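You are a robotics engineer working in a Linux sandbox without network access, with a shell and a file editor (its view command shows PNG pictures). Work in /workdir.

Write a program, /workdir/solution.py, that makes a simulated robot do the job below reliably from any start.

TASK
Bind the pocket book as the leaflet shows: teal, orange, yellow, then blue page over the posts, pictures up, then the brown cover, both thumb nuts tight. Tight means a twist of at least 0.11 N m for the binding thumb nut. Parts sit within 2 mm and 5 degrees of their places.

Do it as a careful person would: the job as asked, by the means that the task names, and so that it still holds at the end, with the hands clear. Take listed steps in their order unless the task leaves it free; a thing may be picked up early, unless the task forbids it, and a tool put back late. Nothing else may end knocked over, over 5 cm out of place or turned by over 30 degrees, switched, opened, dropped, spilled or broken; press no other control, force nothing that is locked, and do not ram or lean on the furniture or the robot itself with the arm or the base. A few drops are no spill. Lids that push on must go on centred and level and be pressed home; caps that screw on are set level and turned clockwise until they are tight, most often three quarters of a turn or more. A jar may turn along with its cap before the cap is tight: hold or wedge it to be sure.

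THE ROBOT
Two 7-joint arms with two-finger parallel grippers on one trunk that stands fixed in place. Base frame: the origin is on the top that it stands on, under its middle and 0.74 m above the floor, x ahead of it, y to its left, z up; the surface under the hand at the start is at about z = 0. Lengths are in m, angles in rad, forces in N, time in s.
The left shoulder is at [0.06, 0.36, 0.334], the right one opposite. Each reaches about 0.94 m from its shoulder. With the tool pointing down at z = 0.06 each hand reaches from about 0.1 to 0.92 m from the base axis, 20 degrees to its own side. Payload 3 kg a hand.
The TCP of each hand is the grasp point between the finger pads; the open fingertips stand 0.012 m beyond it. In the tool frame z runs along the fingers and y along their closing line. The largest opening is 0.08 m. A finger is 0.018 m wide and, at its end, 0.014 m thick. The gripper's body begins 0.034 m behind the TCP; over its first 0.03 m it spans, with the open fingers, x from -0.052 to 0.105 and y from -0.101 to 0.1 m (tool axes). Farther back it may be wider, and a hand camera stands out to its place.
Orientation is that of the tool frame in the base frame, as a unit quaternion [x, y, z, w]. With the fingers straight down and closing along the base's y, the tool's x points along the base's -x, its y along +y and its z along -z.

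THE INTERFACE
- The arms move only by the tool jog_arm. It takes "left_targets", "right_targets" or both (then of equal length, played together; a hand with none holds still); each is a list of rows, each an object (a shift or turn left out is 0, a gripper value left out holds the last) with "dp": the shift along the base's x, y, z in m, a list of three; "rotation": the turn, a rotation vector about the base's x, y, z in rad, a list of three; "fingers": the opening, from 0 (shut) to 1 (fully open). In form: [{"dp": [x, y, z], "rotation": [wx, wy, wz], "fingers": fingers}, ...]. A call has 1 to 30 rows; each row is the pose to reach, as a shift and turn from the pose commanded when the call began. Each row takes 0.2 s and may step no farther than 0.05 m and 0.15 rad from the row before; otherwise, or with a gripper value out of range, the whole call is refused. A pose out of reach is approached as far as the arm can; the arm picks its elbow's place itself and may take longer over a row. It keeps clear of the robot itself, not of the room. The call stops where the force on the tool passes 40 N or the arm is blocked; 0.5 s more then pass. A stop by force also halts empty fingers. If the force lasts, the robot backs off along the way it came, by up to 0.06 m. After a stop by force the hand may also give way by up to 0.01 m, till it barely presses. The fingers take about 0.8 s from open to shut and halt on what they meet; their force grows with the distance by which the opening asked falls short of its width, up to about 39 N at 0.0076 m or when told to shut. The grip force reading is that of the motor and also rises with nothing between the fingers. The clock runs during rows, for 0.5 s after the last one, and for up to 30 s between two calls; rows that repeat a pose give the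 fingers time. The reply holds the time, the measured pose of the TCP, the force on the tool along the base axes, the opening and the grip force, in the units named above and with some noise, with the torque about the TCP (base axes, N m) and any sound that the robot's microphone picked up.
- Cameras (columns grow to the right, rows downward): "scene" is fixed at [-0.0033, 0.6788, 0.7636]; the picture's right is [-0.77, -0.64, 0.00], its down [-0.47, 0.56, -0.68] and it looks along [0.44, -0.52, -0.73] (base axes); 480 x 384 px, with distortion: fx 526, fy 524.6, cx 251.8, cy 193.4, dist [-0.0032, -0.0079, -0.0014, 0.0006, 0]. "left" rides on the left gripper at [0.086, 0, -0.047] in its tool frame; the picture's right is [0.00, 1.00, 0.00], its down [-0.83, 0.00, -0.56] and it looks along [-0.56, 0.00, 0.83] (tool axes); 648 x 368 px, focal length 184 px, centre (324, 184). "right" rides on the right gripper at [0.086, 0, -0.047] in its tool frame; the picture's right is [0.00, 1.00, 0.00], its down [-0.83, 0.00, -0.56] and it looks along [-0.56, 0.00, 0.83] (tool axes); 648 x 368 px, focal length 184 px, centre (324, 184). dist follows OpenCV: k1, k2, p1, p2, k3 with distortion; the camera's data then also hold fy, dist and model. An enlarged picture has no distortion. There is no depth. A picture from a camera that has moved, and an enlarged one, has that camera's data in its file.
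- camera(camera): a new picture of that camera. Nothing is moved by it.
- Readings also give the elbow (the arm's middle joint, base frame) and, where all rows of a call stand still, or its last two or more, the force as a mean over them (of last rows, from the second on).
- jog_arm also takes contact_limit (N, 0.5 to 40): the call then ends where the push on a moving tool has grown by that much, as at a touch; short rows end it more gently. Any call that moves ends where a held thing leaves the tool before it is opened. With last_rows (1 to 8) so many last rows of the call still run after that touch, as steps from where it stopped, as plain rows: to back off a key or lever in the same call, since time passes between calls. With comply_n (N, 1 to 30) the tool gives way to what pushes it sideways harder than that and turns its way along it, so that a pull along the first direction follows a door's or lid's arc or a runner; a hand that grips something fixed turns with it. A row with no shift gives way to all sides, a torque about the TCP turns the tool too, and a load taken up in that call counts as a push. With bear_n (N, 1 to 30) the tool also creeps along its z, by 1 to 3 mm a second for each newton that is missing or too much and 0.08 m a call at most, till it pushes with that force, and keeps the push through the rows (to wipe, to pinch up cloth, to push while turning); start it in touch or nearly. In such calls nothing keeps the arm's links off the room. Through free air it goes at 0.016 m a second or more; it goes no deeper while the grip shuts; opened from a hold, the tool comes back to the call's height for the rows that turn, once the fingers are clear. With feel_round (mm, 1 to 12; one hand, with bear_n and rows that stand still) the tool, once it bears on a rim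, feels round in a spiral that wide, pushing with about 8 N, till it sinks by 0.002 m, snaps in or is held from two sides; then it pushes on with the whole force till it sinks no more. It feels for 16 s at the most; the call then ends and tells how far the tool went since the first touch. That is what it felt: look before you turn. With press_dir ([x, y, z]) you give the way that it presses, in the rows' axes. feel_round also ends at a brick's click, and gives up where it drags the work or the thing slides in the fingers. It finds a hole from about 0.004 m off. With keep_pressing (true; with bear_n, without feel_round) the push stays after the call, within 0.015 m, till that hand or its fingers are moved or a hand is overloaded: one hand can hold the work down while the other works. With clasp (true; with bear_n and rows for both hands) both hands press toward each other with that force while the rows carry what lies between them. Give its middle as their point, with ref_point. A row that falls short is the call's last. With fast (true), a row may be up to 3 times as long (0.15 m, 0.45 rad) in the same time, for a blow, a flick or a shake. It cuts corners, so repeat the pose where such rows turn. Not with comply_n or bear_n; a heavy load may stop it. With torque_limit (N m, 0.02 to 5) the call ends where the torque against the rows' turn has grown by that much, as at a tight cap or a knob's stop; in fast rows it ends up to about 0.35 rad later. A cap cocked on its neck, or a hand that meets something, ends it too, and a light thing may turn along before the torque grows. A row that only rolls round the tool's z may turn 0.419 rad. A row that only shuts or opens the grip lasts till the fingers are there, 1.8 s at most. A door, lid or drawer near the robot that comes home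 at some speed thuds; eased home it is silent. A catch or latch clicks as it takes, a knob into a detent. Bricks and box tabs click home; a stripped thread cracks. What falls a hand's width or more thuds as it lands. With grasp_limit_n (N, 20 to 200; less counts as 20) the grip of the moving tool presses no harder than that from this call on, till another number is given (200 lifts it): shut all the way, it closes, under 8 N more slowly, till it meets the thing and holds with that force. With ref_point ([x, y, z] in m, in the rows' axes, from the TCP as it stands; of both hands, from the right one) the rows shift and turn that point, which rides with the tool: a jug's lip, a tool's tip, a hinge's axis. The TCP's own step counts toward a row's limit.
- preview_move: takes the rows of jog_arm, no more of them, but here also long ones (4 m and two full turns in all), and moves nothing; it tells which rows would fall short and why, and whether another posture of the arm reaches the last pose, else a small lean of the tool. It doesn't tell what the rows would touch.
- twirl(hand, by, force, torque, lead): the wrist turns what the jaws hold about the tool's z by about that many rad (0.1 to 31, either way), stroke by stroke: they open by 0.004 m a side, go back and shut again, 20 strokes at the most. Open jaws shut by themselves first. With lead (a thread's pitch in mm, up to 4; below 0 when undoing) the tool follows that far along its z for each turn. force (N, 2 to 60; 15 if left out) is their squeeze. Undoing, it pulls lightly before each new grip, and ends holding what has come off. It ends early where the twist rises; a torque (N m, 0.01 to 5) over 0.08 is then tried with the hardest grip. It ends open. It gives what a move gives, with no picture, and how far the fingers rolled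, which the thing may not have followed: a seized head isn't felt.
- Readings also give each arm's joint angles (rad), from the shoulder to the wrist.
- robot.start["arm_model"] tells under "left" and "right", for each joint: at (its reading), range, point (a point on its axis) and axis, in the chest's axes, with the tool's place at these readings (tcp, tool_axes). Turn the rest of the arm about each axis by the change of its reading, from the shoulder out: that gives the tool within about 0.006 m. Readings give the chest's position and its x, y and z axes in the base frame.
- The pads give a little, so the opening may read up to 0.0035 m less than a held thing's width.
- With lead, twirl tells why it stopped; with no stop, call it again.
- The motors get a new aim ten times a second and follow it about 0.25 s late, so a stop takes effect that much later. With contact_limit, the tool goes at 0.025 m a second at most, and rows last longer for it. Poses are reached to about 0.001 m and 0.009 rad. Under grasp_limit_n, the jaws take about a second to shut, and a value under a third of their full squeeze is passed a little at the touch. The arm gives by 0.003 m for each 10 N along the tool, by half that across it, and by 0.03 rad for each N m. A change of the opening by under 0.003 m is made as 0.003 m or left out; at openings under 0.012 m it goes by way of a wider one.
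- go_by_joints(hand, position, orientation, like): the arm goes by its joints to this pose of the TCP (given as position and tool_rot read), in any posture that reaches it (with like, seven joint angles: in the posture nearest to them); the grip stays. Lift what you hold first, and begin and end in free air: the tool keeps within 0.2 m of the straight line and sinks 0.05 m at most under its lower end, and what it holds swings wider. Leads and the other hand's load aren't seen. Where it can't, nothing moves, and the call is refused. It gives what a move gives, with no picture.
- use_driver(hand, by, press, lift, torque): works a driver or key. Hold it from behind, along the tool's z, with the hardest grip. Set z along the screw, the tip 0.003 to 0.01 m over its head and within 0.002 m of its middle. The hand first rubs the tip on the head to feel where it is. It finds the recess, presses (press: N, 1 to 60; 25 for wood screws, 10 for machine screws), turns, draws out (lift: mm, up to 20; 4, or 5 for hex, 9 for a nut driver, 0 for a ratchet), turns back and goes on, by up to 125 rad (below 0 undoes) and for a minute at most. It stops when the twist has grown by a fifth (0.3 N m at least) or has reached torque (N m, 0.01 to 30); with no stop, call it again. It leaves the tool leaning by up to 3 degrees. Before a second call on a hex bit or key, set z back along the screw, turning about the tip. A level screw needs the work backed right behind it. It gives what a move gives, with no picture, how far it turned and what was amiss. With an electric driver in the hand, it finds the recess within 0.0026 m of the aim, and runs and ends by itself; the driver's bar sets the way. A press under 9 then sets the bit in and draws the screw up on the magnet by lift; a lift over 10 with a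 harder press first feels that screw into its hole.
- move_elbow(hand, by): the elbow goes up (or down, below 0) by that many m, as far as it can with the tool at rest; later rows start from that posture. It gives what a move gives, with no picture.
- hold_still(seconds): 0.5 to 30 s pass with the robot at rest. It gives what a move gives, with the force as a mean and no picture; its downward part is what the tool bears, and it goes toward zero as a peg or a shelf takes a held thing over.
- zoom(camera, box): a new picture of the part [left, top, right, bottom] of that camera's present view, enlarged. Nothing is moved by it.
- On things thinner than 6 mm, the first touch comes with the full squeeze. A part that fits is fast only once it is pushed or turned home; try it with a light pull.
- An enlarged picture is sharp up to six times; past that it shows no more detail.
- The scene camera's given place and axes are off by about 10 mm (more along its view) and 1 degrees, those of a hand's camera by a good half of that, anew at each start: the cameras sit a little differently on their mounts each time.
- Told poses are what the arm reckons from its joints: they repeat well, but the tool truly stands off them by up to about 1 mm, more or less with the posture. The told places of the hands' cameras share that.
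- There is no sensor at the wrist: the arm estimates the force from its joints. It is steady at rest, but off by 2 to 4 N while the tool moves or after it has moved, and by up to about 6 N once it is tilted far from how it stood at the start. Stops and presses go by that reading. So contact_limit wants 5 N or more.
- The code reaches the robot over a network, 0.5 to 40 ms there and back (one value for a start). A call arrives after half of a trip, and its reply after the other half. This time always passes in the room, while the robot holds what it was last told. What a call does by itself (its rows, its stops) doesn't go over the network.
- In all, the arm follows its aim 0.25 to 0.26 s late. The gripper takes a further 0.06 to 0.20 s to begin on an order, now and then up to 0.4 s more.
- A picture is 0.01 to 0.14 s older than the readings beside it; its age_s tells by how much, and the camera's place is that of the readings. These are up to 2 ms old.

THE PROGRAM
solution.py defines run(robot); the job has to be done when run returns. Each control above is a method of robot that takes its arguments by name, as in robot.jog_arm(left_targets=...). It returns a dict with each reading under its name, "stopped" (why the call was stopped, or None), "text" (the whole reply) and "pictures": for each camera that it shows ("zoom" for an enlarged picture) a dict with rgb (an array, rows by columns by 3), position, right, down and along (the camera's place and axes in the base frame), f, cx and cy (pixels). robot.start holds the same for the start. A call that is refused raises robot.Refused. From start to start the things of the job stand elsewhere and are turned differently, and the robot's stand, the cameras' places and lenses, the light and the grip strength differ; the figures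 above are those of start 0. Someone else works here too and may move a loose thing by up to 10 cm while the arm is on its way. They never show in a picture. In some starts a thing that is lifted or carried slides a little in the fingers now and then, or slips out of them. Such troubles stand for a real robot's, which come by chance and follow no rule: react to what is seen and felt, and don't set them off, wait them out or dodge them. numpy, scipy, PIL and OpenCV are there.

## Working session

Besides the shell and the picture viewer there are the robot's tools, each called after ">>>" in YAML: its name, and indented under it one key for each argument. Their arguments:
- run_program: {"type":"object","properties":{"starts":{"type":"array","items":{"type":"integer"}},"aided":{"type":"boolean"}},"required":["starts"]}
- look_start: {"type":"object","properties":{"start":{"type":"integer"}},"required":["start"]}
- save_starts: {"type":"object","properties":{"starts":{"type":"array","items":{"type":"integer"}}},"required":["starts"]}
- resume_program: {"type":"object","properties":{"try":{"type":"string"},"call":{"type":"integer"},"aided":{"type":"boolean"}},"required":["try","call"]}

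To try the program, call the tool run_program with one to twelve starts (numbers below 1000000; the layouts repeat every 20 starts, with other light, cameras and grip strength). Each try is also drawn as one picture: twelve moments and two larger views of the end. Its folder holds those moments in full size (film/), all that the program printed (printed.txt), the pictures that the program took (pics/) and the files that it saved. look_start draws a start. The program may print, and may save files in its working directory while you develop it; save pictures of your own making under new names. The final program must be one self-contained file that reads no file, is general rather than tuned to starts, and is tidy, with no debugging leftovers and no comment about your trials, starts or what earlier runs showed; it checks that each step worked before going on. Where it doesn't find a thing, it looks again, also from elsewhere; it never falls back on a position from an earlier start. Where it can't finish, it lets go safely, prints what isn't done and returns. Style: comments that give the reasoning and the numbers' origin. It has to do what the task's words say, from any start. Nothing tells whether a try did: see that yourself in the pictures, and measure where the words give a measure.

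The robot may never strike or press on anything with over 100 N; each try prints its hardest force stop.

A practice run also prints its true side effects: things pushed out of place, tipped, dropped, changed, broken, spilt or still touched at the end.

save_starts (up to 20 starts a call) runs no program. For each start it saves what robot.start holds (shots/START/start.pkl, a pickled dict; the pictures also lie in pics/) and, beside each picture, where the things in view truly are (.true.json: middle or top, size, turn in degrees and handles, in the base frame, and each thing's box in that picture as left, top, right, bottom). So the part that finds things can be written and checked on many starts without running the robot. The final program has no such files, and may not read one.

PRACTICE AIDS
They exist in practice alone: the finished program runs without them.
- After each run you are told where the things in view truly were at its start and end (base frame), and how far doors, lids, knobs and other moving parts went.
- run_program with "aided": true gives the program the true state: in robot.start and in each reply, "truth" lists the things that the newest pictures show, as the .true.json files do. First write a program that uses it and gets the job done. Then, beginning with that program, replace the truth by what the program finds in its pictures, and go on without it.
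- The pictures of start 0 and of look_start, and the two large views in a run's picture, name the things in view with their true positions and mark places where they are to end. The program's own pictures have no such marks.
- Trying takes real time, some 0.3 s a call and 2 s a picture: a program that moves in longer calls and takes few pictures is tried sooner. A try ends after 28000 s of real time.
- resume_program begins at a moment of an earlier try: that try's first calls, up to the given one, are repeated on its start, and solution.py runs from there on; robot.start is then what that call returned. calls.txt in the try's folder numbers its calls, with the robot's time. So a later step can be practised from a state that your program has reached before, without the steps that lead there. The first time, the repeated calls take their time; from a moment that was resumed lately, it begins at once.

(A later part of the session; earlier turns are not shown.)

```bash
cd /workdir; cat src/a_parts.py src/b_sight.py
```

```text
from collections import namedtuple
from itertools import islice, product

import cv2
import numpy as np
from scipy import ndimage
from scipy.spatial.transform import Rotation

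MM = 0.001
UP = np.array([0.0, 0.0, 1.0])


# ---------------------------------------------------------------- poses

def pose(shift=(0, 0, 0), turn=(0, 0, 0)):
    """A 4 x 4 pose from a shift and a rotation vector."""
    result = np.eye(4)
    result[:3, :3] = Rotation.from_rotvec(turn).as_matrix()
    result[:3, 3] = shift
    return result


def inverse(frame):
    return np.linalg.inv(frame)


def carry(frame, points):
    """Points given in a frame, in the axes that the frame itself is given in."""
    return np.asarray(points, float) @ frame[:3, :3].T + frame[:3, 3]


def turn_of(frame):
    return Rotation.from_matrix(frame[:3, :3]).as_rotvec()


def yaw_of(frame):
    return np.arctan2(frame[1, 0] - frame[0, 1], frame[0, 0] + frame[1, 1])


def lean_of(frame):
    """The angle between a frame's z and the vertical."""
    return np.arccos(np.clip(frame[2, 2], -1, 1))


def wrap(angle):
    return (angle + np.pi) % (2 * np.pi) - np.pi


def unit(vectors):
    vectors = np.asarray(vectors, float)
    return vectors / np.maximum(np.linalg.norm(vectors, axis=-1, keepdims=True), 1e-12)


def raised(frame, height):
    return pose(height * UP) @ frame


def level(point, yaw=0.0):
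    return pose(point, (0, 0, yaw))


def tool(point, yaw=0.0, tilt=0.0):
    """A tool pose: fingers down and closing along y, then the wrist leaned
    toward +x by tilt, then the whole turned about the vertical by yaw."""
    return level(point, yaw) @ pose(turn=(0, tilt, 0)) @ pose(turn=(0, np.pi, 0))


# ---------------------------------------------------------------- shapes

class Block:
    """An upright prism with rounded corners, given in mm. With the largest
    corner radius it is a cylinder."""

    def __init__(self, middle, size, heights, radius=0.0, drawn=True):
        self.middle = np.array([*middle, sum(heights) / 2]) * MM
        self.half = np.array([*size, heights[1] - heights[0]]) * MM / 2
        self.radius = radius * MM
        self.round = 2 * radius >= max(size)
        self.drawn = drawn

    def gap(self, points):
        """The distance of points from the block, below 0 inside it."""
        out = np.abs(points - self.middle) - self.half
        corner = out[..., :2] + self.radius
        side = (np.linalg.norm(np.maximum(corner, 0), axis=-1)
                + np.minimum(corner.max(-1), 0) - self.radius)
        both = np.stack([side, out[..., 2]], -1)
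        return np.linalg.norm(np.maximum(both, 0), axis=-1) + np.minimum(both.max(-1), 0)

    def hides(self, points, eye):
        """Which points lie behind the block as seen from the eye."""
        skin = 0.1 * MM   # so that a block doesn't hide its own outline
        way = eye - points
        way[np.abs(way) < 1e-9] = 1e-9
        ends = np.stack([(self.middle + s * (self.half - skin) - points) / way for s in (-1, 1)])
        enter, leave = np.maximum(ends.min(0).max(1), 0), np.minimum(ends.max(0).min(1), 1)
        hidden = enter < leave
        if self.radius and hidden.any():
            along = np.linspace(enter[hidden], leave[hidden], 7)[..., None]
            hidden[hidden] = (self.gap(points[hidden] + along * way[hidden]) < -skin / 2).any(0)
        return hidden

    def rim(self):
        """Points round the block's side, from its middle, and their outward normals."""
        points, normals = [], []
        core = self.half[:2] - self.radius
        step = max(2 * MM, self.half.max() / 50)
        arc = (np.arange(10 if self.radius > 8 * MM else 4) + 0.5)
        for quarter, signs in enumerate([(1, 1), (-1, 1), (-1, -1), (1, -1)]):
            if self.radius > MM:
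                angles = (quarter + arc / len(arc)) * np.pi / 2
                normals += list(np.stack([np.cos(angles), np.sin(angles)], 1))
                points += list(core * signs + self.radius * np.array(normals[-len(arc):]))
            axis, sign = quarter % 2, signs[0]
            count = int(2 * core[1 - axis] / step)
            for share in (np.arange(count) + 0.5) / max(count, 1):
                normals.append(np.eye(2)[axis] * sign)
                points.append(self.half[:2] * normals[-1]
                              + np.eye(2)[1 - axis] * core[1 - axis] * (2 * share - 1))
        return np.pad(points, ((0, 0), (0, 1))), np.pad(normals, ((0, 0), (0, 1)))


def cylinder(middle, diameter, heights, drawn=True):
    return Block(middle, (diameter, diameter), heights, diameter / 2, drawn)


class Thing:
    """A rigid thing made of blocks, and where it is believed to be. Marks are
    flat outlines on its faces, such as the rims of holes."""

    def __init__(self, name, blocks, marks=()):
        self.name, self.blocks, self.pose = name, blocks, None
        points, tangents, drawn = [], [], []
        for block in [*blocks, *marks]:
            rim, normals = block.rim()
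            if block in blocks:
                # Where one block adjoins another (a page and its tab) there is no edge.
                beyond = block.middle + rim + 0.3 * MM * normals
                free = np.all([b.gap(beyond) > 0 for b in blocks], 0)
                rim, normals = rim[free], normals[free]
            for height in {block.half[2], -block.half[2]}:
                points.append(block.middle + rim + height * UP)
                tangents.append(np.cross(UP, normals))
                drawn += [block.drawn] * len(rim)
        self.hull = np.concatenate(points)
        self.rims, self.tangents = self.hull[drawn], np.concatenate(tangents)[drawn]

    @property
    def place(self):
        return self.pose[:3, 3]

    @property
    def points(self):
        return carry(self.pose, self.hull)

    def at(self, frame):
        """A copy of the thing at another pose."""
        twin = Thing.__new__(Thing)
        twin.__dict__.update(self.__dict__, pose=frame.copy())
        return twin

    def gap(self, points):
        local = carry(inverse(self.pose), points)
        return np.min([block.gap(local) for block in self.blocks], 0)

    def distance(self, other):
        """How near two things come to each other; below 0 where they overlap."""
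        mine, theirs = self.points, other.points
        apart = max((mine.min(0) - theirs.max(0)).max(), (theirs.min(0) - mine.max(0)).max())
        return apart if apart > 0.04 else min(self.gap(theirs).min(), other.gap(mine).min())

    def hides(self, points, eye):
        back = inverse(self.pose)
        points, eye = carry(back, points), carry(back, eye)
        return np.any([block.hides(points, eye) for block in self.blocks], 0)

    def edges(self, eye):
        """Points on the thing's edges and their directions: the rims of its
        blocks, and the two lines along which a cylinder's side turns out of sight."""
        points, tangents = [self.rims], [self.tangents]
        eye = carry(inverse(self.pose), eye)
        for block in self.blocks:
            away = (eye - block.middle)[:2]
            if block.round and block.drawn and np.linalg.norm(away) > 1.2 * block.radius:
                spread = np.arccos(block.radius / np.linalg.norm(away))
                heights = np.arange(MM / 2 - block.half[2], block.half[2], MM)[:, None]
                for angle in np.arctan2(away[1], away[0]) + np.array([-spread, spread]):
                    foot = block.radius * np.array([np.cos(angle), np.sin(angle), 0])
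                    points.append(block.middle + foot + heights * UP)
                    tangents.append(np.tile(UP, (len(heights), 1)))
        return (carry(self.pose, np.concatenate(points)),
                np.concatenate(tangents) @ self.pose[:3, :3].T)


# ---------------------------------------------------------------- the kit
# Sizes in mm, measured in enlarged pictures of the parts. A flat part's origin
# is the middle of its underside, x runs along it and +y toward its holes.

SHEET = (120, 52)
POSTS = [(-38, 16), (38, 16)]
TABS = {"teal": -42, "orange": -14, "yellow": 14, "blue": 42}
ORDER = ["teal", "orange", "yellow", "blue", "brown"]
THICKNESS = {"back": 4, "teal": 3, "orange": 3, "yellow": 3, "blue": 3, "brown": 4}
POST_TOP = 27.5
NUT_WIDTH, NUT_HEIGHT = 22, 14
BOARD_TOP, MAT_TOP, RAIL_TOP = 9, 19, 17
BOARD, MAT, LEAFLET_WIDTH = (200, 620), (150, 84), 420


def sheet_shape(name, floor=0):
    """The blocks and marks of a page or cover whose underside is at a height."""
    heights = (floor, floor + THICKNESS[name])
    blocks = [Block((0, 0), SHEET, heights, 4)]
    marks = [cylinder(post, 5.8, (z, z)) for post in POSTS for z in heights if name != "back"]
    if name in TABS:
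        blocks.append(Block((TABS[name], -26), (24, 16), heights, 3))
    if name == "brown":
        # Both sides of the gold line that frames its picture.
        marks += [Block((0, -7.6), (108 + line, 29.3 + line), heights[1:] * 2, 2.5) for line in (-0.9, 0.9)]
    return blocks, marks


def make_sheet(name):
    return Thing(name, *sheet_shape(name))


def post_blocks(floor):
    """The posts above a height; each ends in a chamfer."""
    return [cylinder(post, *size) for post in POSTS
            for size in [(4.8, (floor, POST_TOP - 1.5)), (3.5, (POST_TOP - 1.5, POST_TOP))]]


def make_book(count):
    """The back cover with its posts and so many layers on it."""
    blocks, floor = [], 0
    for name in ["back", *ORDER[:count]]:
        layer, marks = sheet_shape(name, floor)
        blocks, floor = layer + blocks, floor + THICKNESS[name]
    return Thing("book", blocks + post_blocks(floor), marks)


def stack_height(count):
    return sum(THICKNESS[name] for name in ["back", *ORDER[:count]])


def make_nut():
    """The origin is the middle of the collar's underside. The rim's edges are chamfered;
    that matters, since a nut's distance in one picture goes by its size."""
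    marks = [(21, NUT_HEIGHT), (6.1, NUT_HEIGHT), (8, 0)]   # the top face, and the hole's two mouths
    return Thing("nut", [cylinder((0, 0), 21.8, (4.4, 13.4)), cylinder((0, 0), 12, (0, 4.4))],
                 [cylinder((0, 0), diameter, (z, z)) for diameter, z in marks])


def make_board():
    """The board with its mat, the rails that the pages wait on and two pegs."""
    rails = [Block((x, y), (5, 30), (BOARD_TOP, RAIL_TOP), drawn=False)
             for x in (-22, 22) for y in (-186, -102, 102, 186, 270)]
    pegs = [cylinder((x, -265), 4, (BOARD_TOP, 14), drawn=False) for x in (-35, 35)]
    return Thing("board", [Block((0, 0), MAT, (BOARD_TOP, MAT_TOP - 1)),
                           Block((0, 0), BOARD, (0, BOARD_TOP), drawn=False)] + rails + pegs)


def make_leaflet(width):
    """The origin is the middle of its foot; x runs up its face, which leans back by 30 degrees."""
    return Thing("leaflet", [Block((155, 0), (310, width), (-100, 0))])


def make_fingers(opening):
    """The two fingers in the tool frame, at an opening in m."""
    half = opening / MM / 2
    return Thing("fingers", [Block((0, side * (half + thick / 2)), (wide, thick), reach)
                             for side in (-1, 1)
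                             for wide, thick, reach in [(18, 14, (-4, 12)), (22, 25, (-34, -4))]])


def make_palm():
    """The rest of the hand in the tool frame: body, the box on its back,
    camera and boom, the flange with its knob, and the wrist."""
    return Thing("palm", [Block((0, 0), (60, 204), (-100, -34), 15),
                          Block((-26, 0), (52, 34), (-95, -40)),
                          Block((91, 0), (28, 28), (-68, -38)),
                          Block((55, 0), (60, 20), (-95, -60)),
                          cylinder((0, 0), 100, (-160, -100)),
                          Block((-36, 0), (72, 144), (-160, -100), 27),
                          cylinder((0, 0), 150, (-280, -160))])


# ---------------------------------------------------------------- pictures

class View:
    """A picture of a hand's camera. Its place is the told one, corrected by
    what that hand has learned about its camera's mount."""

    def __init__(self, picture, hand, hiders=()):
        self.rgb = np.asarray(picture["rgb"], np.float32)
        self.f = float(picture["f"])
        self.centre = np.array([picture["cx"], picture["cy"]], float) - 0.5
        self.told = np.eye(4)
        self.told[:3, :3] = Rotation.from_matrix(
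            np.array([picture["right"], picture["down"], picture["along"]]).T).as_matrix()
        self.told[:3, 3] = picture["position"]
        self.hand, self.hiders = hand, hiders

    @property
    def frame(self):
        return self.told @ self.hand.correction

    def project(self, points):
        """The pixels of points, and their depths."""
        local = carry(inverse(self.frame), points)
        depth = np.maximum(local[..., 2], 1e-3)
        return self.centre + self.f * local[..., :2] / depth[..., None], depth

    def shows(self, pixels, margin=2):
        limit = np.array(self.rgb.shape[1::-1]) - 1 - margin
        return ((pixels >= margin) & (pixels <= limit)).all(-1)

    def colours(self, pixels):
        """The colours at a two-dimensional array of pixels."""
        return cv2.remap(self.rgb, pixels.astype(np.float32), None, cv2.INTER_LINEAR,
                         borderMode=cv2.BORDER_REPLICATE)

    def outline(self, thing, others):
        """The visible points of a thing's edges: places, pixels, depths and
        the edges' normals in the picture."""
        eye = self.frame[:3, 3]
        points, tangents = thing.edges(eye)
        pixels, depth = self.project(points)
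        along = self.project(points + MM * tangents)[0] - pixels
        # An edge that runs toward the camera is too short in the picture to tell anything.
        keep = self.shows(pixels) & (np.linalg.norm(along, axis=1) > 0.25 * MM * self.f / depth)
        for hider in [thing, *self.hiders, *others]:
            if keep.any():
                keep[keep] = ~hider.hides(points[keep], eye)
        return points[keep], pixels[keep], depth[keep], unit(along[keep]) @ [[0, 1], [-1, 0]]

    def find_edges(self, pixels, normals, spread):
        """Look across each expected edge for steps in colour. Gives how far off
        they lie (a mean that favours strong steps within about spread pixels)
        and a weight from 0 to 1 for having found one."""
        blur = max(1.0, 0.12 * spread.mean())
        reach = int(2.5 * spread.mean() + 3 * blur + 2)
        offsets = np.arange(-reach, reach + 1)
        line = pixels[:, None] + offsets[:, None] * normals[:, None]
        aside = 1.5 * blur * (normals @ [[0, 1], [-1, 0]])[:, None]
        profile = sum(self.colours(line + k * aside) for k in (-1, 0, 1)) / 3
        slope = ndimage.gaussian_filter1d(profile, blur, axis=1, order=1) * 2.5 * max(blur, 1.3)
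        # A shadow changes brightness but hardly hue, so a change of hue counts more.
        smooth = ndimage.gaussian_filter1d(profile, blur, axis=1)
        tone = unit(smooth + 10)
        plain = (slope ** 2).sum(2)
        hue = plain - (slope * tone).sum(2) ** 2
        step = np.sqrt(np.maximum(plain + 6 * hue, 0))
        before, here, after = step[:, :-2], step[:, 1:-1], step[:, 2:]
        peak = (here > before) & (here >= after)
        where = offsets[1:-1] + peak * (after - before) / np.maximum(4 * here - 2 * before - 2 * after, 1e-9)
        here = here / (smooth[:, 1:-1].mean(2) + 40)
        # Wood grain and camera noise give steps of up to about 0.15.
        strength = peak * here ** 3 / (here ** 3 + 0.25 ** 3) * np.sqrt(here / (here.max(1, keepdims=True) + 1e-9))
        votes = strength * np.exp(-0.5 * (where / spread[:, None]) ** 2)
        total = votes.sum(1)
        return (votes * where).sum(1) / (total + 1e-9), np.minimum(total, 1)


def support(thing, views, others=(), tolerance=0.5 * MM):
    """The share of a thing's visible edges that the pictures bear out."""
    weights = [np.zeros(10)]   # a glimpse of a few points is no proof
    for view in views:
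        _, pixels, depth, normals = view.outline(thing, others)
        if len(pixels):
            weights.append(view.find_edges(pixels, normals, np.maximum(tolerance * view.f / depth, 0.8))[1])
    return np.concatenate(weights).mean()


def fit(things, slacks, views, reach, others=(), calibrate=False):
    """Move things till their edges lie on the edges in the pictures.

    A thing's slack says how far it may be from its present pose (m and rad,
    in its own axes); reach is how far off the edges are looked for at first.
    With calibrate, the mount of the camera that took the views is fitted too."""
    hand = views[0].hand
    priors = [thing.pose.copy() for thing in things]
    stiffness = np.concatenate(slacks) ** -2.0
    if calibrate:
        # The task gives a hand camera's error as a good half of 10 mm and 1 degree.
        stiffness = np.concatenate([stiffness, np.repeat([6 * MM, 0.012], 3) ** -2.0])
    for spread in [reach, *np.geomspace(reach, 0.3 * MM, 9), 0.3 * MM]:
        strays = [inverse(prior) @ thing.pose for prior, thing in zip(priors, things)]
        strays += [hand.correction] * calibrate
        normal = np.diag(stiffness)
        pull = -stiffness * np.concatenate([[*s[:3, 3], *turn_of(s)] for s in strays])
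        for view in views:
            frame = view.frame
            for k, thing in enumerate(things):
                hiders = [*others, *(t for t in things if t is not thing)]
                points, pixels, depth, normals = view.outline(thing, hiders)
                if not len(points):
                    continue
                window = np.maximum(spread * view.f / depth, 1.0)
                offset, weight = view.find_edges(pixels, normals, window)
                # How far an edge moves in the picture for a move of its point, in camera axes.
                slant = (normals * (pixels - view.centre)).sum(1) / view.f
                gain = np.column_stack([normals, -slant]) * (view.f / depth)[:, None]
                own = gain @ frame[:3, :3].T @ thing.pose[:3, :3]
                rows = np.zeros((len(points), len(stiffness)))
                rows[:, 6 * k:6 * k + 6] = np.hstack([own, np.cross(carry(inverse(thing.pose), points), own)])
                if calibrate:
                    rows[:, -6:] = -np.hstack([gain, np.cross(carry(inverse(frame), points), gain)])
                weighted = rows * (weight / window ** 2)[:, None]
                normal += weighted.T @ rows
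                pull += weighted.T @ offset
        steps = np.linalg.solve(normal, pull).reshape(-1, 6)
        for thing, step in zip(things, steps):
            thing.pose = thing.pose @ pose(step[:3], step[3:])
        if calibrate:
            hand.correction = hand.correction @ pose(steps[-1, :3], steps[-1, 3:])
```

```bash
cd /workdir; cat src/c_search.py src/d_hand.py
```

```text
# ---------------------------------------------------------------- searching

# Hues as log(red / green) and log(blue / green), less those of the table's
# wood in the same camera. That takes out the light and the camera's cast.
# Yellow has a second entry for where it is so bright that it washes out.
HUES = [("table", 0, 0), ("plywood", -0.09, 0.03), ("back", -0.12, 0.12), ("board", -0.18, 0.29),
        ("teal", -0.45, 0.28), ("orange", 0.23, -0.30), ("yellow", -0.15, -0.28), ("yellow", -0.25, -0.07),
        ("blue", -0.48, 0.68), ("brown", 0.04, 0.18), ("nut", 0.04, -0.55)]


def tones(rgb):
    """Brightness and the two hue values, all logarithmic."""
    logs = np.log(rgb + 8)
    return np.stack([logs.mean(-1), logs[..., 0] - logs[..., 1], logs[..., 2] - logs[..., 1]], -1)


def likeness(hues, name):
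    """From 0 to 1: how much more the hues look like this thing's than like any other's."""
    odds = [np.exp(-((hues - hue) ** 2).sum(-1) / (2 * 0.1 ** 2)) + 1e-30 for _, *hue in HUES]
    return sum(odd for odd, entry in zip(odds, HUES) if entry[0] == name) / sum(odds)


class Chart:
    """What some views show of a plane, drawn to scale: its hues, brightness and edges."""

    def __init__(self, views, plane, size, cell=2 * MM):
        self.plane, self.cell = plane, cell
        x, y = np.meshgrid(*[np.arange(-side / 2, side / 2, cell) for side in size], indexing="ij")
        points = carry(plane, np.stack([x, y, 0 * x], -1))
        self.points = points
        self.hues = np.zeros((*x.shape, 2), np.float32)
        self.light = np.zeros(x.shape, np.float32)
        self.edges = np.zeros(x.shape, np.complex64)
        best = np.zeros(x.shape)
        for view in views:
            eye = view.frame[:3, 3]
            pixels, depth = view.project(points)
            seen = view.shows(pixels)
            if not seen.any():
                continue
            for hider in view.hiders:
                seen[seen] = ~hider.hides(points[seen], eye)
            soft = cv2.GaussianBlur(view.rgb, (0, 0), max(0.5, 0.35 * cell * view.f / np.median(depth)))
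            tone = tones(cv2.remap(soft, pixels.astype(np.float32), None, cv2.INTER_LINEAR,
                                   borderMode=cv2.BORDER_REPLICATE))
            # Squaring doubles the slope's angle, so that an edge's two sides count alike.
            slope = np.gradient(tone * (1, 2.5, 2.5), axis=0) + 1j * np.gradient(tone * (1, 2.5, 2.5), axis=1)
            doubled = (slope ** 2).sum(-1)
            # Each cell is taken from the view that sees it best.
            detail = ndimage.binary_erosion(seen) * view.f / np.linalg.norm(points - eye, axis=-1) ** 2
            better = detail > best
            best[better] = detail[better]
            self.hues[better] = (tone[..., 1:] - view.hand.wood)[better]
            self.light[better] = (tone[..., 0] - np.median(tone[..., 0][seen]))[better]
            self.edges[better] = (doubled / (np.abs(doubled) + 0.1 ** 2))[better]

    def search(self, name, shape, count):
        """The best places for a block's outline filled with the named hue: a list
        of scores (0 to 2) and poses in the plane. Half turns aren't told apart."""
        like = likeness(self.hues, name).astype(np.float32)
        radius = int(np.hypot(*shape.half[:2]) / self.cell) + 4
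        steps = np.arange(-radius, radius + 1) * self.cell
        grid = np.stack([*np.meshgrid(steps, steps, indexing="ij"), np.zeros((len(steps),) * 2)], -1)
        pillar = Block((0, 0), 2 * shape.half[:2] / MM, (-500, 500), shape.radius / MM)
        yaws = [0.0] if shape.round else np.radians(np.arange(-90, 90, 5))

        def match(field, kernel):
            return cv2.filter2D(np.ascontiguousarray(field), -1, kernel.astype(np.float32),
                                borderType=cv2.BORDER_CONSTANT)

        scores = []
        for yaw in yaws:
            gap = pillar.gap(carry(level((0, 0, 0), -yaw), grid)) / self.cell
            band = np.exp(-0.5 * (gap / 0.8) ** 2)
            slope = np.gradient(gap, axis=0) + 1j * np.gradient(gap, axis=1)
            rim = band / band.sum() * slope ** 2
            inside, around = gap < -0.5, (gap > 1) & (gap < 3.5)
            scores.append(match(self.edges.real, rim.real) + match(self.edges.imag, rim.imag)
                          + match(like, inside / inside.sum() - 0.5 * around / around.sum()))
        score, which = np.max(scores, 0), np.argmax(scores, 0)
        found = []
        for _ in range(count):
            i, j = np.unravel_index(score.argmax(), score.shape)
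            found.append((score[i, j], pose(self.points[i, j], turn_of(self.plane)) @ level((0, 0, 0), yaws[which[i, j]])))
            near = int(15 * MM / self.cell)
            score[max(i - near, 0):i + near + 1, max(j - near, 0):j + near + 1] = -1
        return found


# How far a fit may move a thing from its guess: x, y, z in m, then the turns in rad.
FLAT = np.array([0.01, 0.01, 0.001, 0.005, 0.005, 0.1])
LOOSE = np.array([0.01, 0.01, 0.01, 0.3, 0.3, 0.2])


def best_fit(thing, guesses, slack, views, reach, others, enough=1.0):
    """Fit a thing from each guess in turn, or till one's support is enough.
    Leaves it at the best result and gives that one's support."""
    best = -1
    for guess in guesses:
        twin = thing.at(guess)
        # A guess at the wrong height is right in one view only, so that one comes first.
        for some in [views[:1], views][:len(views)]:
            fit([twin], [slack], some, reach, others)
        score = support(twin, views, others)
        if score > best:
            best, thing.pose = score, twin.pose
        if best >= enough:
            break
    return best


def along_sight(frame, view, height):
    """A pose slid along the camera's line of sight to a height."""
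    sight = view.frame[:3, 3] - frame[:3, 3]
    return pose(sight * (height - frame[2, 3]) / sight[2]) @ frame


def sheet_guesses(top, thickness, leaning=False):
    """Ways for a flat part to lie with the middle of its top face at a pose."""
    leans = [(0, 0, 0)] + leaning * [(0.3, 0, 0), (-0.3, 0, 0), (0, 0.2, 0), (0, -0.2, 0),
                                     (0.65, 0, 0), (-0.65, 0, 0), (np.pi, 0, 0)]
    half = pose((0, 0, -thickness * MM / 2))
    return [top @ half @ level((0, 0, 0), yaw) @ pose(turn=lean) @ half for yaw in (0, np.pi) for lean in leans]


def nut_guesses(middle):
    """Ways for a nut to lie round a point: upright, leaning, on its side or upside down."""
    return [level(middle, 2 * np.pi * k / count) @ pose(turn=(0, lean, 0)) @ pose((0, 0, -8 * MM))
            for lean, count in [(0, 1), (0.8, 8), (np.pi / 2, 8), (np.pi, 1), (2.5, 6)] for k in range(count)]


def find_leaflet(chart):
    """The leaflet is a large white patch, and white has the hue of the board's grey mat.
    Of the lines that touch the patch from the robot's side, its foot is the one nearest its middle."""
    white = ndimage.binary_opening(likeness(chart.hues, "board") > 0.5, iterations=2)
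    labels, count = ndimage.label(white)
    large = [k for k in range(1, count + 1) if (labels == k).sum() * chart.cell ** 2 > 0.06 ** 2]
    if not large:
        return None
    points = chart.points[np.isin(labels, large)]
    spans = {yaw: carry(level((0, 0, 0), -yaw), points) for yaw in np.radians(np.arange(-25, 26))}
    yaw = min(spans, key=lambda yaw: spans[yaw][:, 0].mean() - spans[yaw][:, 0].min())
    front = spans[yaw][:, 0].min()
    foot = spans[yaw][spans[yaw][:, 0] < front + 0.03, 1]
    # The fingers may hide either end, so what isn't seen of its width is added on both sides.
    width = LEAFLET_WIDTH + abs(LEAFLET_WIDTH - np.ptp(foot) / MM)
    return make_leaflet(width).at(level((0, 0, 0), yaw)
                                  @ pose((front, (foot.min() + foot.max()) / 2, 0), (0, -np.pi / 3, 0)))


# ---------------------------------------------------------------- the hands

# How far each joint is to stay from its stops, in rad.
EASY = (0.2, 0.2, 0.2, 0.06, 2.0, 0.55, 0.4)
STRAINED = (0.2, 0.2, 2.1, 0.06, 1.5, 0.2, 0.4)


class Setback(Exception):
    """A step didn't work; the hand withdraws, looks again and tries anew."""


class Cramped(Setback):
    """The fingers find no room at a thing."""


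class Hand:
    """One arm with its gripper and camera."""

    FULL_OPENING = 0.08

    def __init__(self, robot, side):
        self.robot, self.side = robot, side
        self.sense = 1 if side == "right" else -1   # the left arm's joints are mirrored
        self.load, self.grip = None, None   # the thing in the grip, and its pose in the tool frame
        self.source = None                  # the tool's pose when it took that thing
        self.shut = False
        self.read(robot.start)
        self.aim, self.landings = self.pose.copy(), 0
        self.lens = View(robot.start["pictures"][side], self)
        self.mount = inverse(self.pose) @ self.lens.told
        self.correction = np.eye(4)
        self.wood = None
        self.surveys = 0
        self.palm = make_palm().at(np.eye(4))
        self.model = {key: np.array(value, float) for key, value in robot.start["arm_model"][side].items()}
        self.chest = np.array(robot.start["chest position"])
        self.shoulder = self.chest + self.model["point"][0]

    def read(self, reply):
        side, self.reply = self.side, reply
        self.pose = pose(reply[f"{side}_position"], Rotation.from_quat(reply[f"{side}_tool_rot"]).as_rotvec())
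        self.opening = reply[f"{side}_gripper_width"]
        self.fingers = make_fingers(self.opening).at(np.eye(4))
        self.force = np.array(reply.get(f"{side}_mean force", reply[f"{side}_contact_force"]))
        self.angles, self.elbow = np.array(reply[f"{side}_joint angles"]), np.array(reply[f"{side}_elbow"])
        self.stopped = reply.get("stopped")
        if self.load:
            self.load.pose = self.pose @ self.grip

    def bearing(self, point):
        """The direction from the shoulder to a point."""
        return np.arctan2(*(point - self.shoulder)[1::-1])

    def heading(self, frame):
        """A tool pose's yaw, counted so that the wrist needn't pass its stop
        between any two. The middle of its range lies 0.8 rad off the bearing."""
        middle = self.bearing(frame[:3, 3]) + 0.8 * self.sense
        return middle + wrap(yaw_of(frame @ tool((0, 0, 0))) - middle)

    def posture(self, angles, goal, elbow_up):
        """The joint angles nearest to some that bring the tool to a pose, and the
        elbow's place; None if there are none. With elbow_up, joint 3 is kept at 0."""
        model, straight = self.model, 0.3 * elbow_up * np.eye(7)[2]
        for _ in range(25):
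            frame, points, axes = pose(self.chest), [], []
            for point, axis, angle in zip(model["point"], unit(model["axis"]), angles - model["at"]):
                points.append(carry(frame, point))
                axes.append(frame[:3, :3] @ axis)
                joint = pose(point, angle * axis)
                joint[:3, 3] -= joint[:3, :3] @ point
                frame = frame @ joint
            tip = carry(frame, model["tcp"])
            turn = turn_of(goal[:3, :3] @ model["tool_axes"] @ frame[:3, :3].T)
            error = np.array([*(goal[:3, 3] - tip), *(0.3 * turn), -straight @ angles])
            if np.abs(error).max() < MM:
                return angles, points[3]
            slopes = np.vstack([np.cross(axes, tip - np.array(points)).T, 0.3 * np.transpose(axes), straight])
            step = slopes.T @ np.linalg.solve(slopes @ slopes.T + 1e-4 * np.eye(7), error)
            angles = angles + step / max(1, 2 * np.abs(step).max())
        return None, None

    def reaches(self, goal, strained=False):
        """Whether the arm gets to a pose with its elbow up and its joints well inside
        their ranges. Strained, it may also straighten its wrist and swing its elbow a little."""
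        bearing, (low, high) = self.bearing(goal[:3, 3]), self.model["range"].T
        guess = np.array([self.sense * bearing, 0.3, 0, 2.4, 0, 0.8, self.sense * (bearing - self.heading(goal))])
        angles, _ = self.posture(guess, goal, True)
        if angles is not None and (np.minimum(angles - low, high - angles) > EASY).all():
            return True
        angles, _ = self.posture(guess, goal, False) if strained else (None, None)
        return angles is not None and (np.minimum(angles - low, high - angles) > STRAINED).all()

    def elbow_path(self, rows):
        """Where the elbow will pass on some rows, given that the robot moves its joints as little as it can."""
        angles, path = self.angles, [self.elbow]
        for row in rows:
            angles, elbow = self.posture(angles, row, False)
            if angles is None:
                break
            path.append(elbow)

    def way(self, start, goal, step):
        """The rows from one pose to another."""
        shift, yaw = goal[:3, 3] - start[:3, 3], self.heading(goal) - self.heading(start)
        count = int(np.ceil(abs(yaw) / 0.41))
        upright = np.linalg.norm(start[:3, 2] + UP) + np.linalg.norm(goal[:3, 2] + UP) < 0.03
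        if upright and abs(yaw) > 0.15 and np.linalg.norm(shift) < count * MM:
            # A roll about the tool's own z may go at 0.419 rad a row, other turns at 0.15.
            turns = [start @ level((0, 0, 0), -yaw * k / count) for k in range(1, count + 1)]
        else:
            rest = turn_of(inverse(start) @ level((0, 0, 0), -yaw) @ goal)
            angle = np.linalg.norm(rest + yaw * start[2, :3])
            angle = max(angle, np.linalg.norm(rest + yaw * goal[2, :3]))
            count = int(np.ceil(max(np.linalg.norm(shift) / step, angle / 0.135, 1)))
            turns = [level((0, 0, 0), yaw * k / count) @ start @ pose(turn=rest * k / count)
                     for k in range(1, count + 1)]
        for k, row in enumerate(turns, 1):
            row[:3, 3] = start[:3, 3] + shift * k / count
        return turns

    def rows(self, goals, step=0.04):
        """The rows through some poses. The arm lags and would cut corners, so each pose comes twice."""
        rows = [self.aim]
        for goal in goals:
            rows += self.way(rows[-1], goal, step)
            rows.append(rows[-1])
        return rows[1:]

    def targets(self, rows):
        """Rows as the robot takes them. Past half a turn, a rotation vector must go on growing."""
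        turn, targets = np.zeros(3), []
        for row in rows:
            short = turn_of(row @ inverse(self.aim))
            turn = min(short, short - 2 * np.pi * unit(short), key=lambda way: np.linalg.norm(way - turn))
            targets.append({"dp": (row[:3, 3] - self.aim[:3, 3]).tolist(), "rotation": turn.tolist()})
        return targets

    def can_pass(self, *goals):
        """Whether the robot expects to get through some poses; it keeps wide of its own arms."""
        rows = self.rows(goals)
        rows = rows[::-1 - len(rows) // 31][::-1]   # a call has 30 rows at most
        reply = self.robot.preview_move(**{f"{self.side}_targets": self.targets(rows)})
        return "fall short" not in reply["text"]

    def move(self, *goals, step=0.04, opening=None, pressing=False, **limits):
        """Go through poses in straight lines. False if the robot stopped or fell short.

        Rows count from the pose last commanded, which the robot doesn't tell and
        changes at a stop. So that pose is learned again from where the next moves
        land, unless they are pressing and so land short on purpose."""
        rows = self.rows(goals, step)
        for first in range(0, len(rows), 30):
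            targets = self.targets(rows[first:first + 30])
            if opening is not None:
                targets[0]["fingers"], self.shut = opening / self.FULL_OPENING, False
            reply = self.robot.jog_arm(**{f"{self.side}_targets": targets}, **limits)
            self.read(reply)
            self.aim = rows[first:first + 30][-1]
            miss = inverse(self.aim) @ self.pose
            if not self.stopped and "out of reach" in reply["text"] and (
                    np.linalg.norm(miss[:3, 3]) > 2 * MM or np.linalg.norm(turn_of(miss)) > 0.02):
                self.stopped = "its goal is out of reach"
            dev_move(self, self.aim, reply)  #DEV
            if self.stopped:
                self.aim, self.landings = self.pose.copy(), 0
                return False
        if not pressing:
            self.landings = min(self.landings + 1, 6) if np.linalg.norm(miss[:3, 3]) < 3 * MM else 1
            self.aim = self.aim @ pose(miss[:3, 3] / self.landings, turn_of(miss) / self.landings)
        return True

    def go(self, *goals, **options):
        """A move through free air, which has to arrive."""
        if not self.move(*goals, **options):
            raise Setback(f"the {self.side} hand was stopped: {self.stopped}")
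        if np.linalg.norm((self.pose - goals[-1])[:3, 3]) > 10 * MM:
            raise Setback(f"the {self.side} hand fell short of its goal")

    def feel(self, *goals, step=5 * MM, **options):
        """A slow move that ends at a touch; True if there was none. The force
        reading is off by up to 4 N in motion, so a touch is 7 N."""
        return self.move(*goals, step=step, contact_limit=7, **options)

    def set_fingers(self, opening, squeeze=200):
        row = {"fingers": opening / self.FULL_OPENING}
        self.read(self.robot.jog_arm(**{f"{self.side}_targets": [row]}, grasp_limit_n=squeeze))
        self.shut = opening == 0

    def grasp(self, width, squeeze):
        """Shut on a thing of known width. The pads give, so the opening may read 3.5 mm less."""
        self.set_fingers(0, squeeze)
        if not -3.5 * MM < self.opening - width < 1.5 * MM:
            raise Setback(f"the {self.side} hand's grip reads {self.opening:.4f} m instead of {width:.4f} m")

    def raise_elbow(self, drift):
        """Moving as little as it can, the arm lets its elbow drift sideways, which shows
        in joint 3. Puts the elbow up again if that is more than drift; True if it did."""
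        if abs(self.angles[2]) < drift:
            return False
        dev_note("   swivel", self.side, self.angles, self.elbow)  #DEV
        self.read(self.robot.move_elbow(hand=self.side, by=0.3))
        dev_note("   raised", self.angles, self.elbow, p6(inverse(self.aim) @ self.pose))  #DEV
        return True

    def camera_to(self, point, distance, yaw, tilt):
        """The tool pose that has a point in the middle of the camera's picture."""
        camera = tool((0, 0, 0), yaw, tilt) @ self.mount @ self.correction
        return tool(point - carry(camera, (0, 0, distance)), yaw, tilt)

    def picture(self, box):
        size = self.lens.rgb.shape[1::-1]
        box = [int(np.clip(value, 0, limit)) for value, limit in zip(box, size * 2)]
        reply = self.robot.zoom(camera=self.side, box=box)
        body = Thing("body", self.palm.blocks[:1])
        view = View(reply["pictures"]["zoom"], self, [self.fingers.at(self.pose), body.at(self.pose)])
        dev_view(self, view, reply)  #DEV
        return view

    def look(self, *things, margin=8 * MM):
        """An enlarged picture of where some things are believed to be."""
        self.lens.told = self.pose @ self.mount
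        pixels, depth = self.lens.project(np.concatenate([thing.points for thing in things]))
        border = (margin * self.lens.f / depth)[:, None]
        size = np.array(self.lens.rgb.shape[1::-1])
        # Past six times an enlargement shows no more, so no box is smaller than a sixth.
        low = np.clip((pixels - border).min(0), 0, size * 5 / 6)
        high = np.clip((pixels + border).max(0), size / 6, size)
        middle, half = (low + high) / 2, np.maximum((high - low) / 2, size / 12)
        return self.picture([*(middle - half), *(middle + half)])
```

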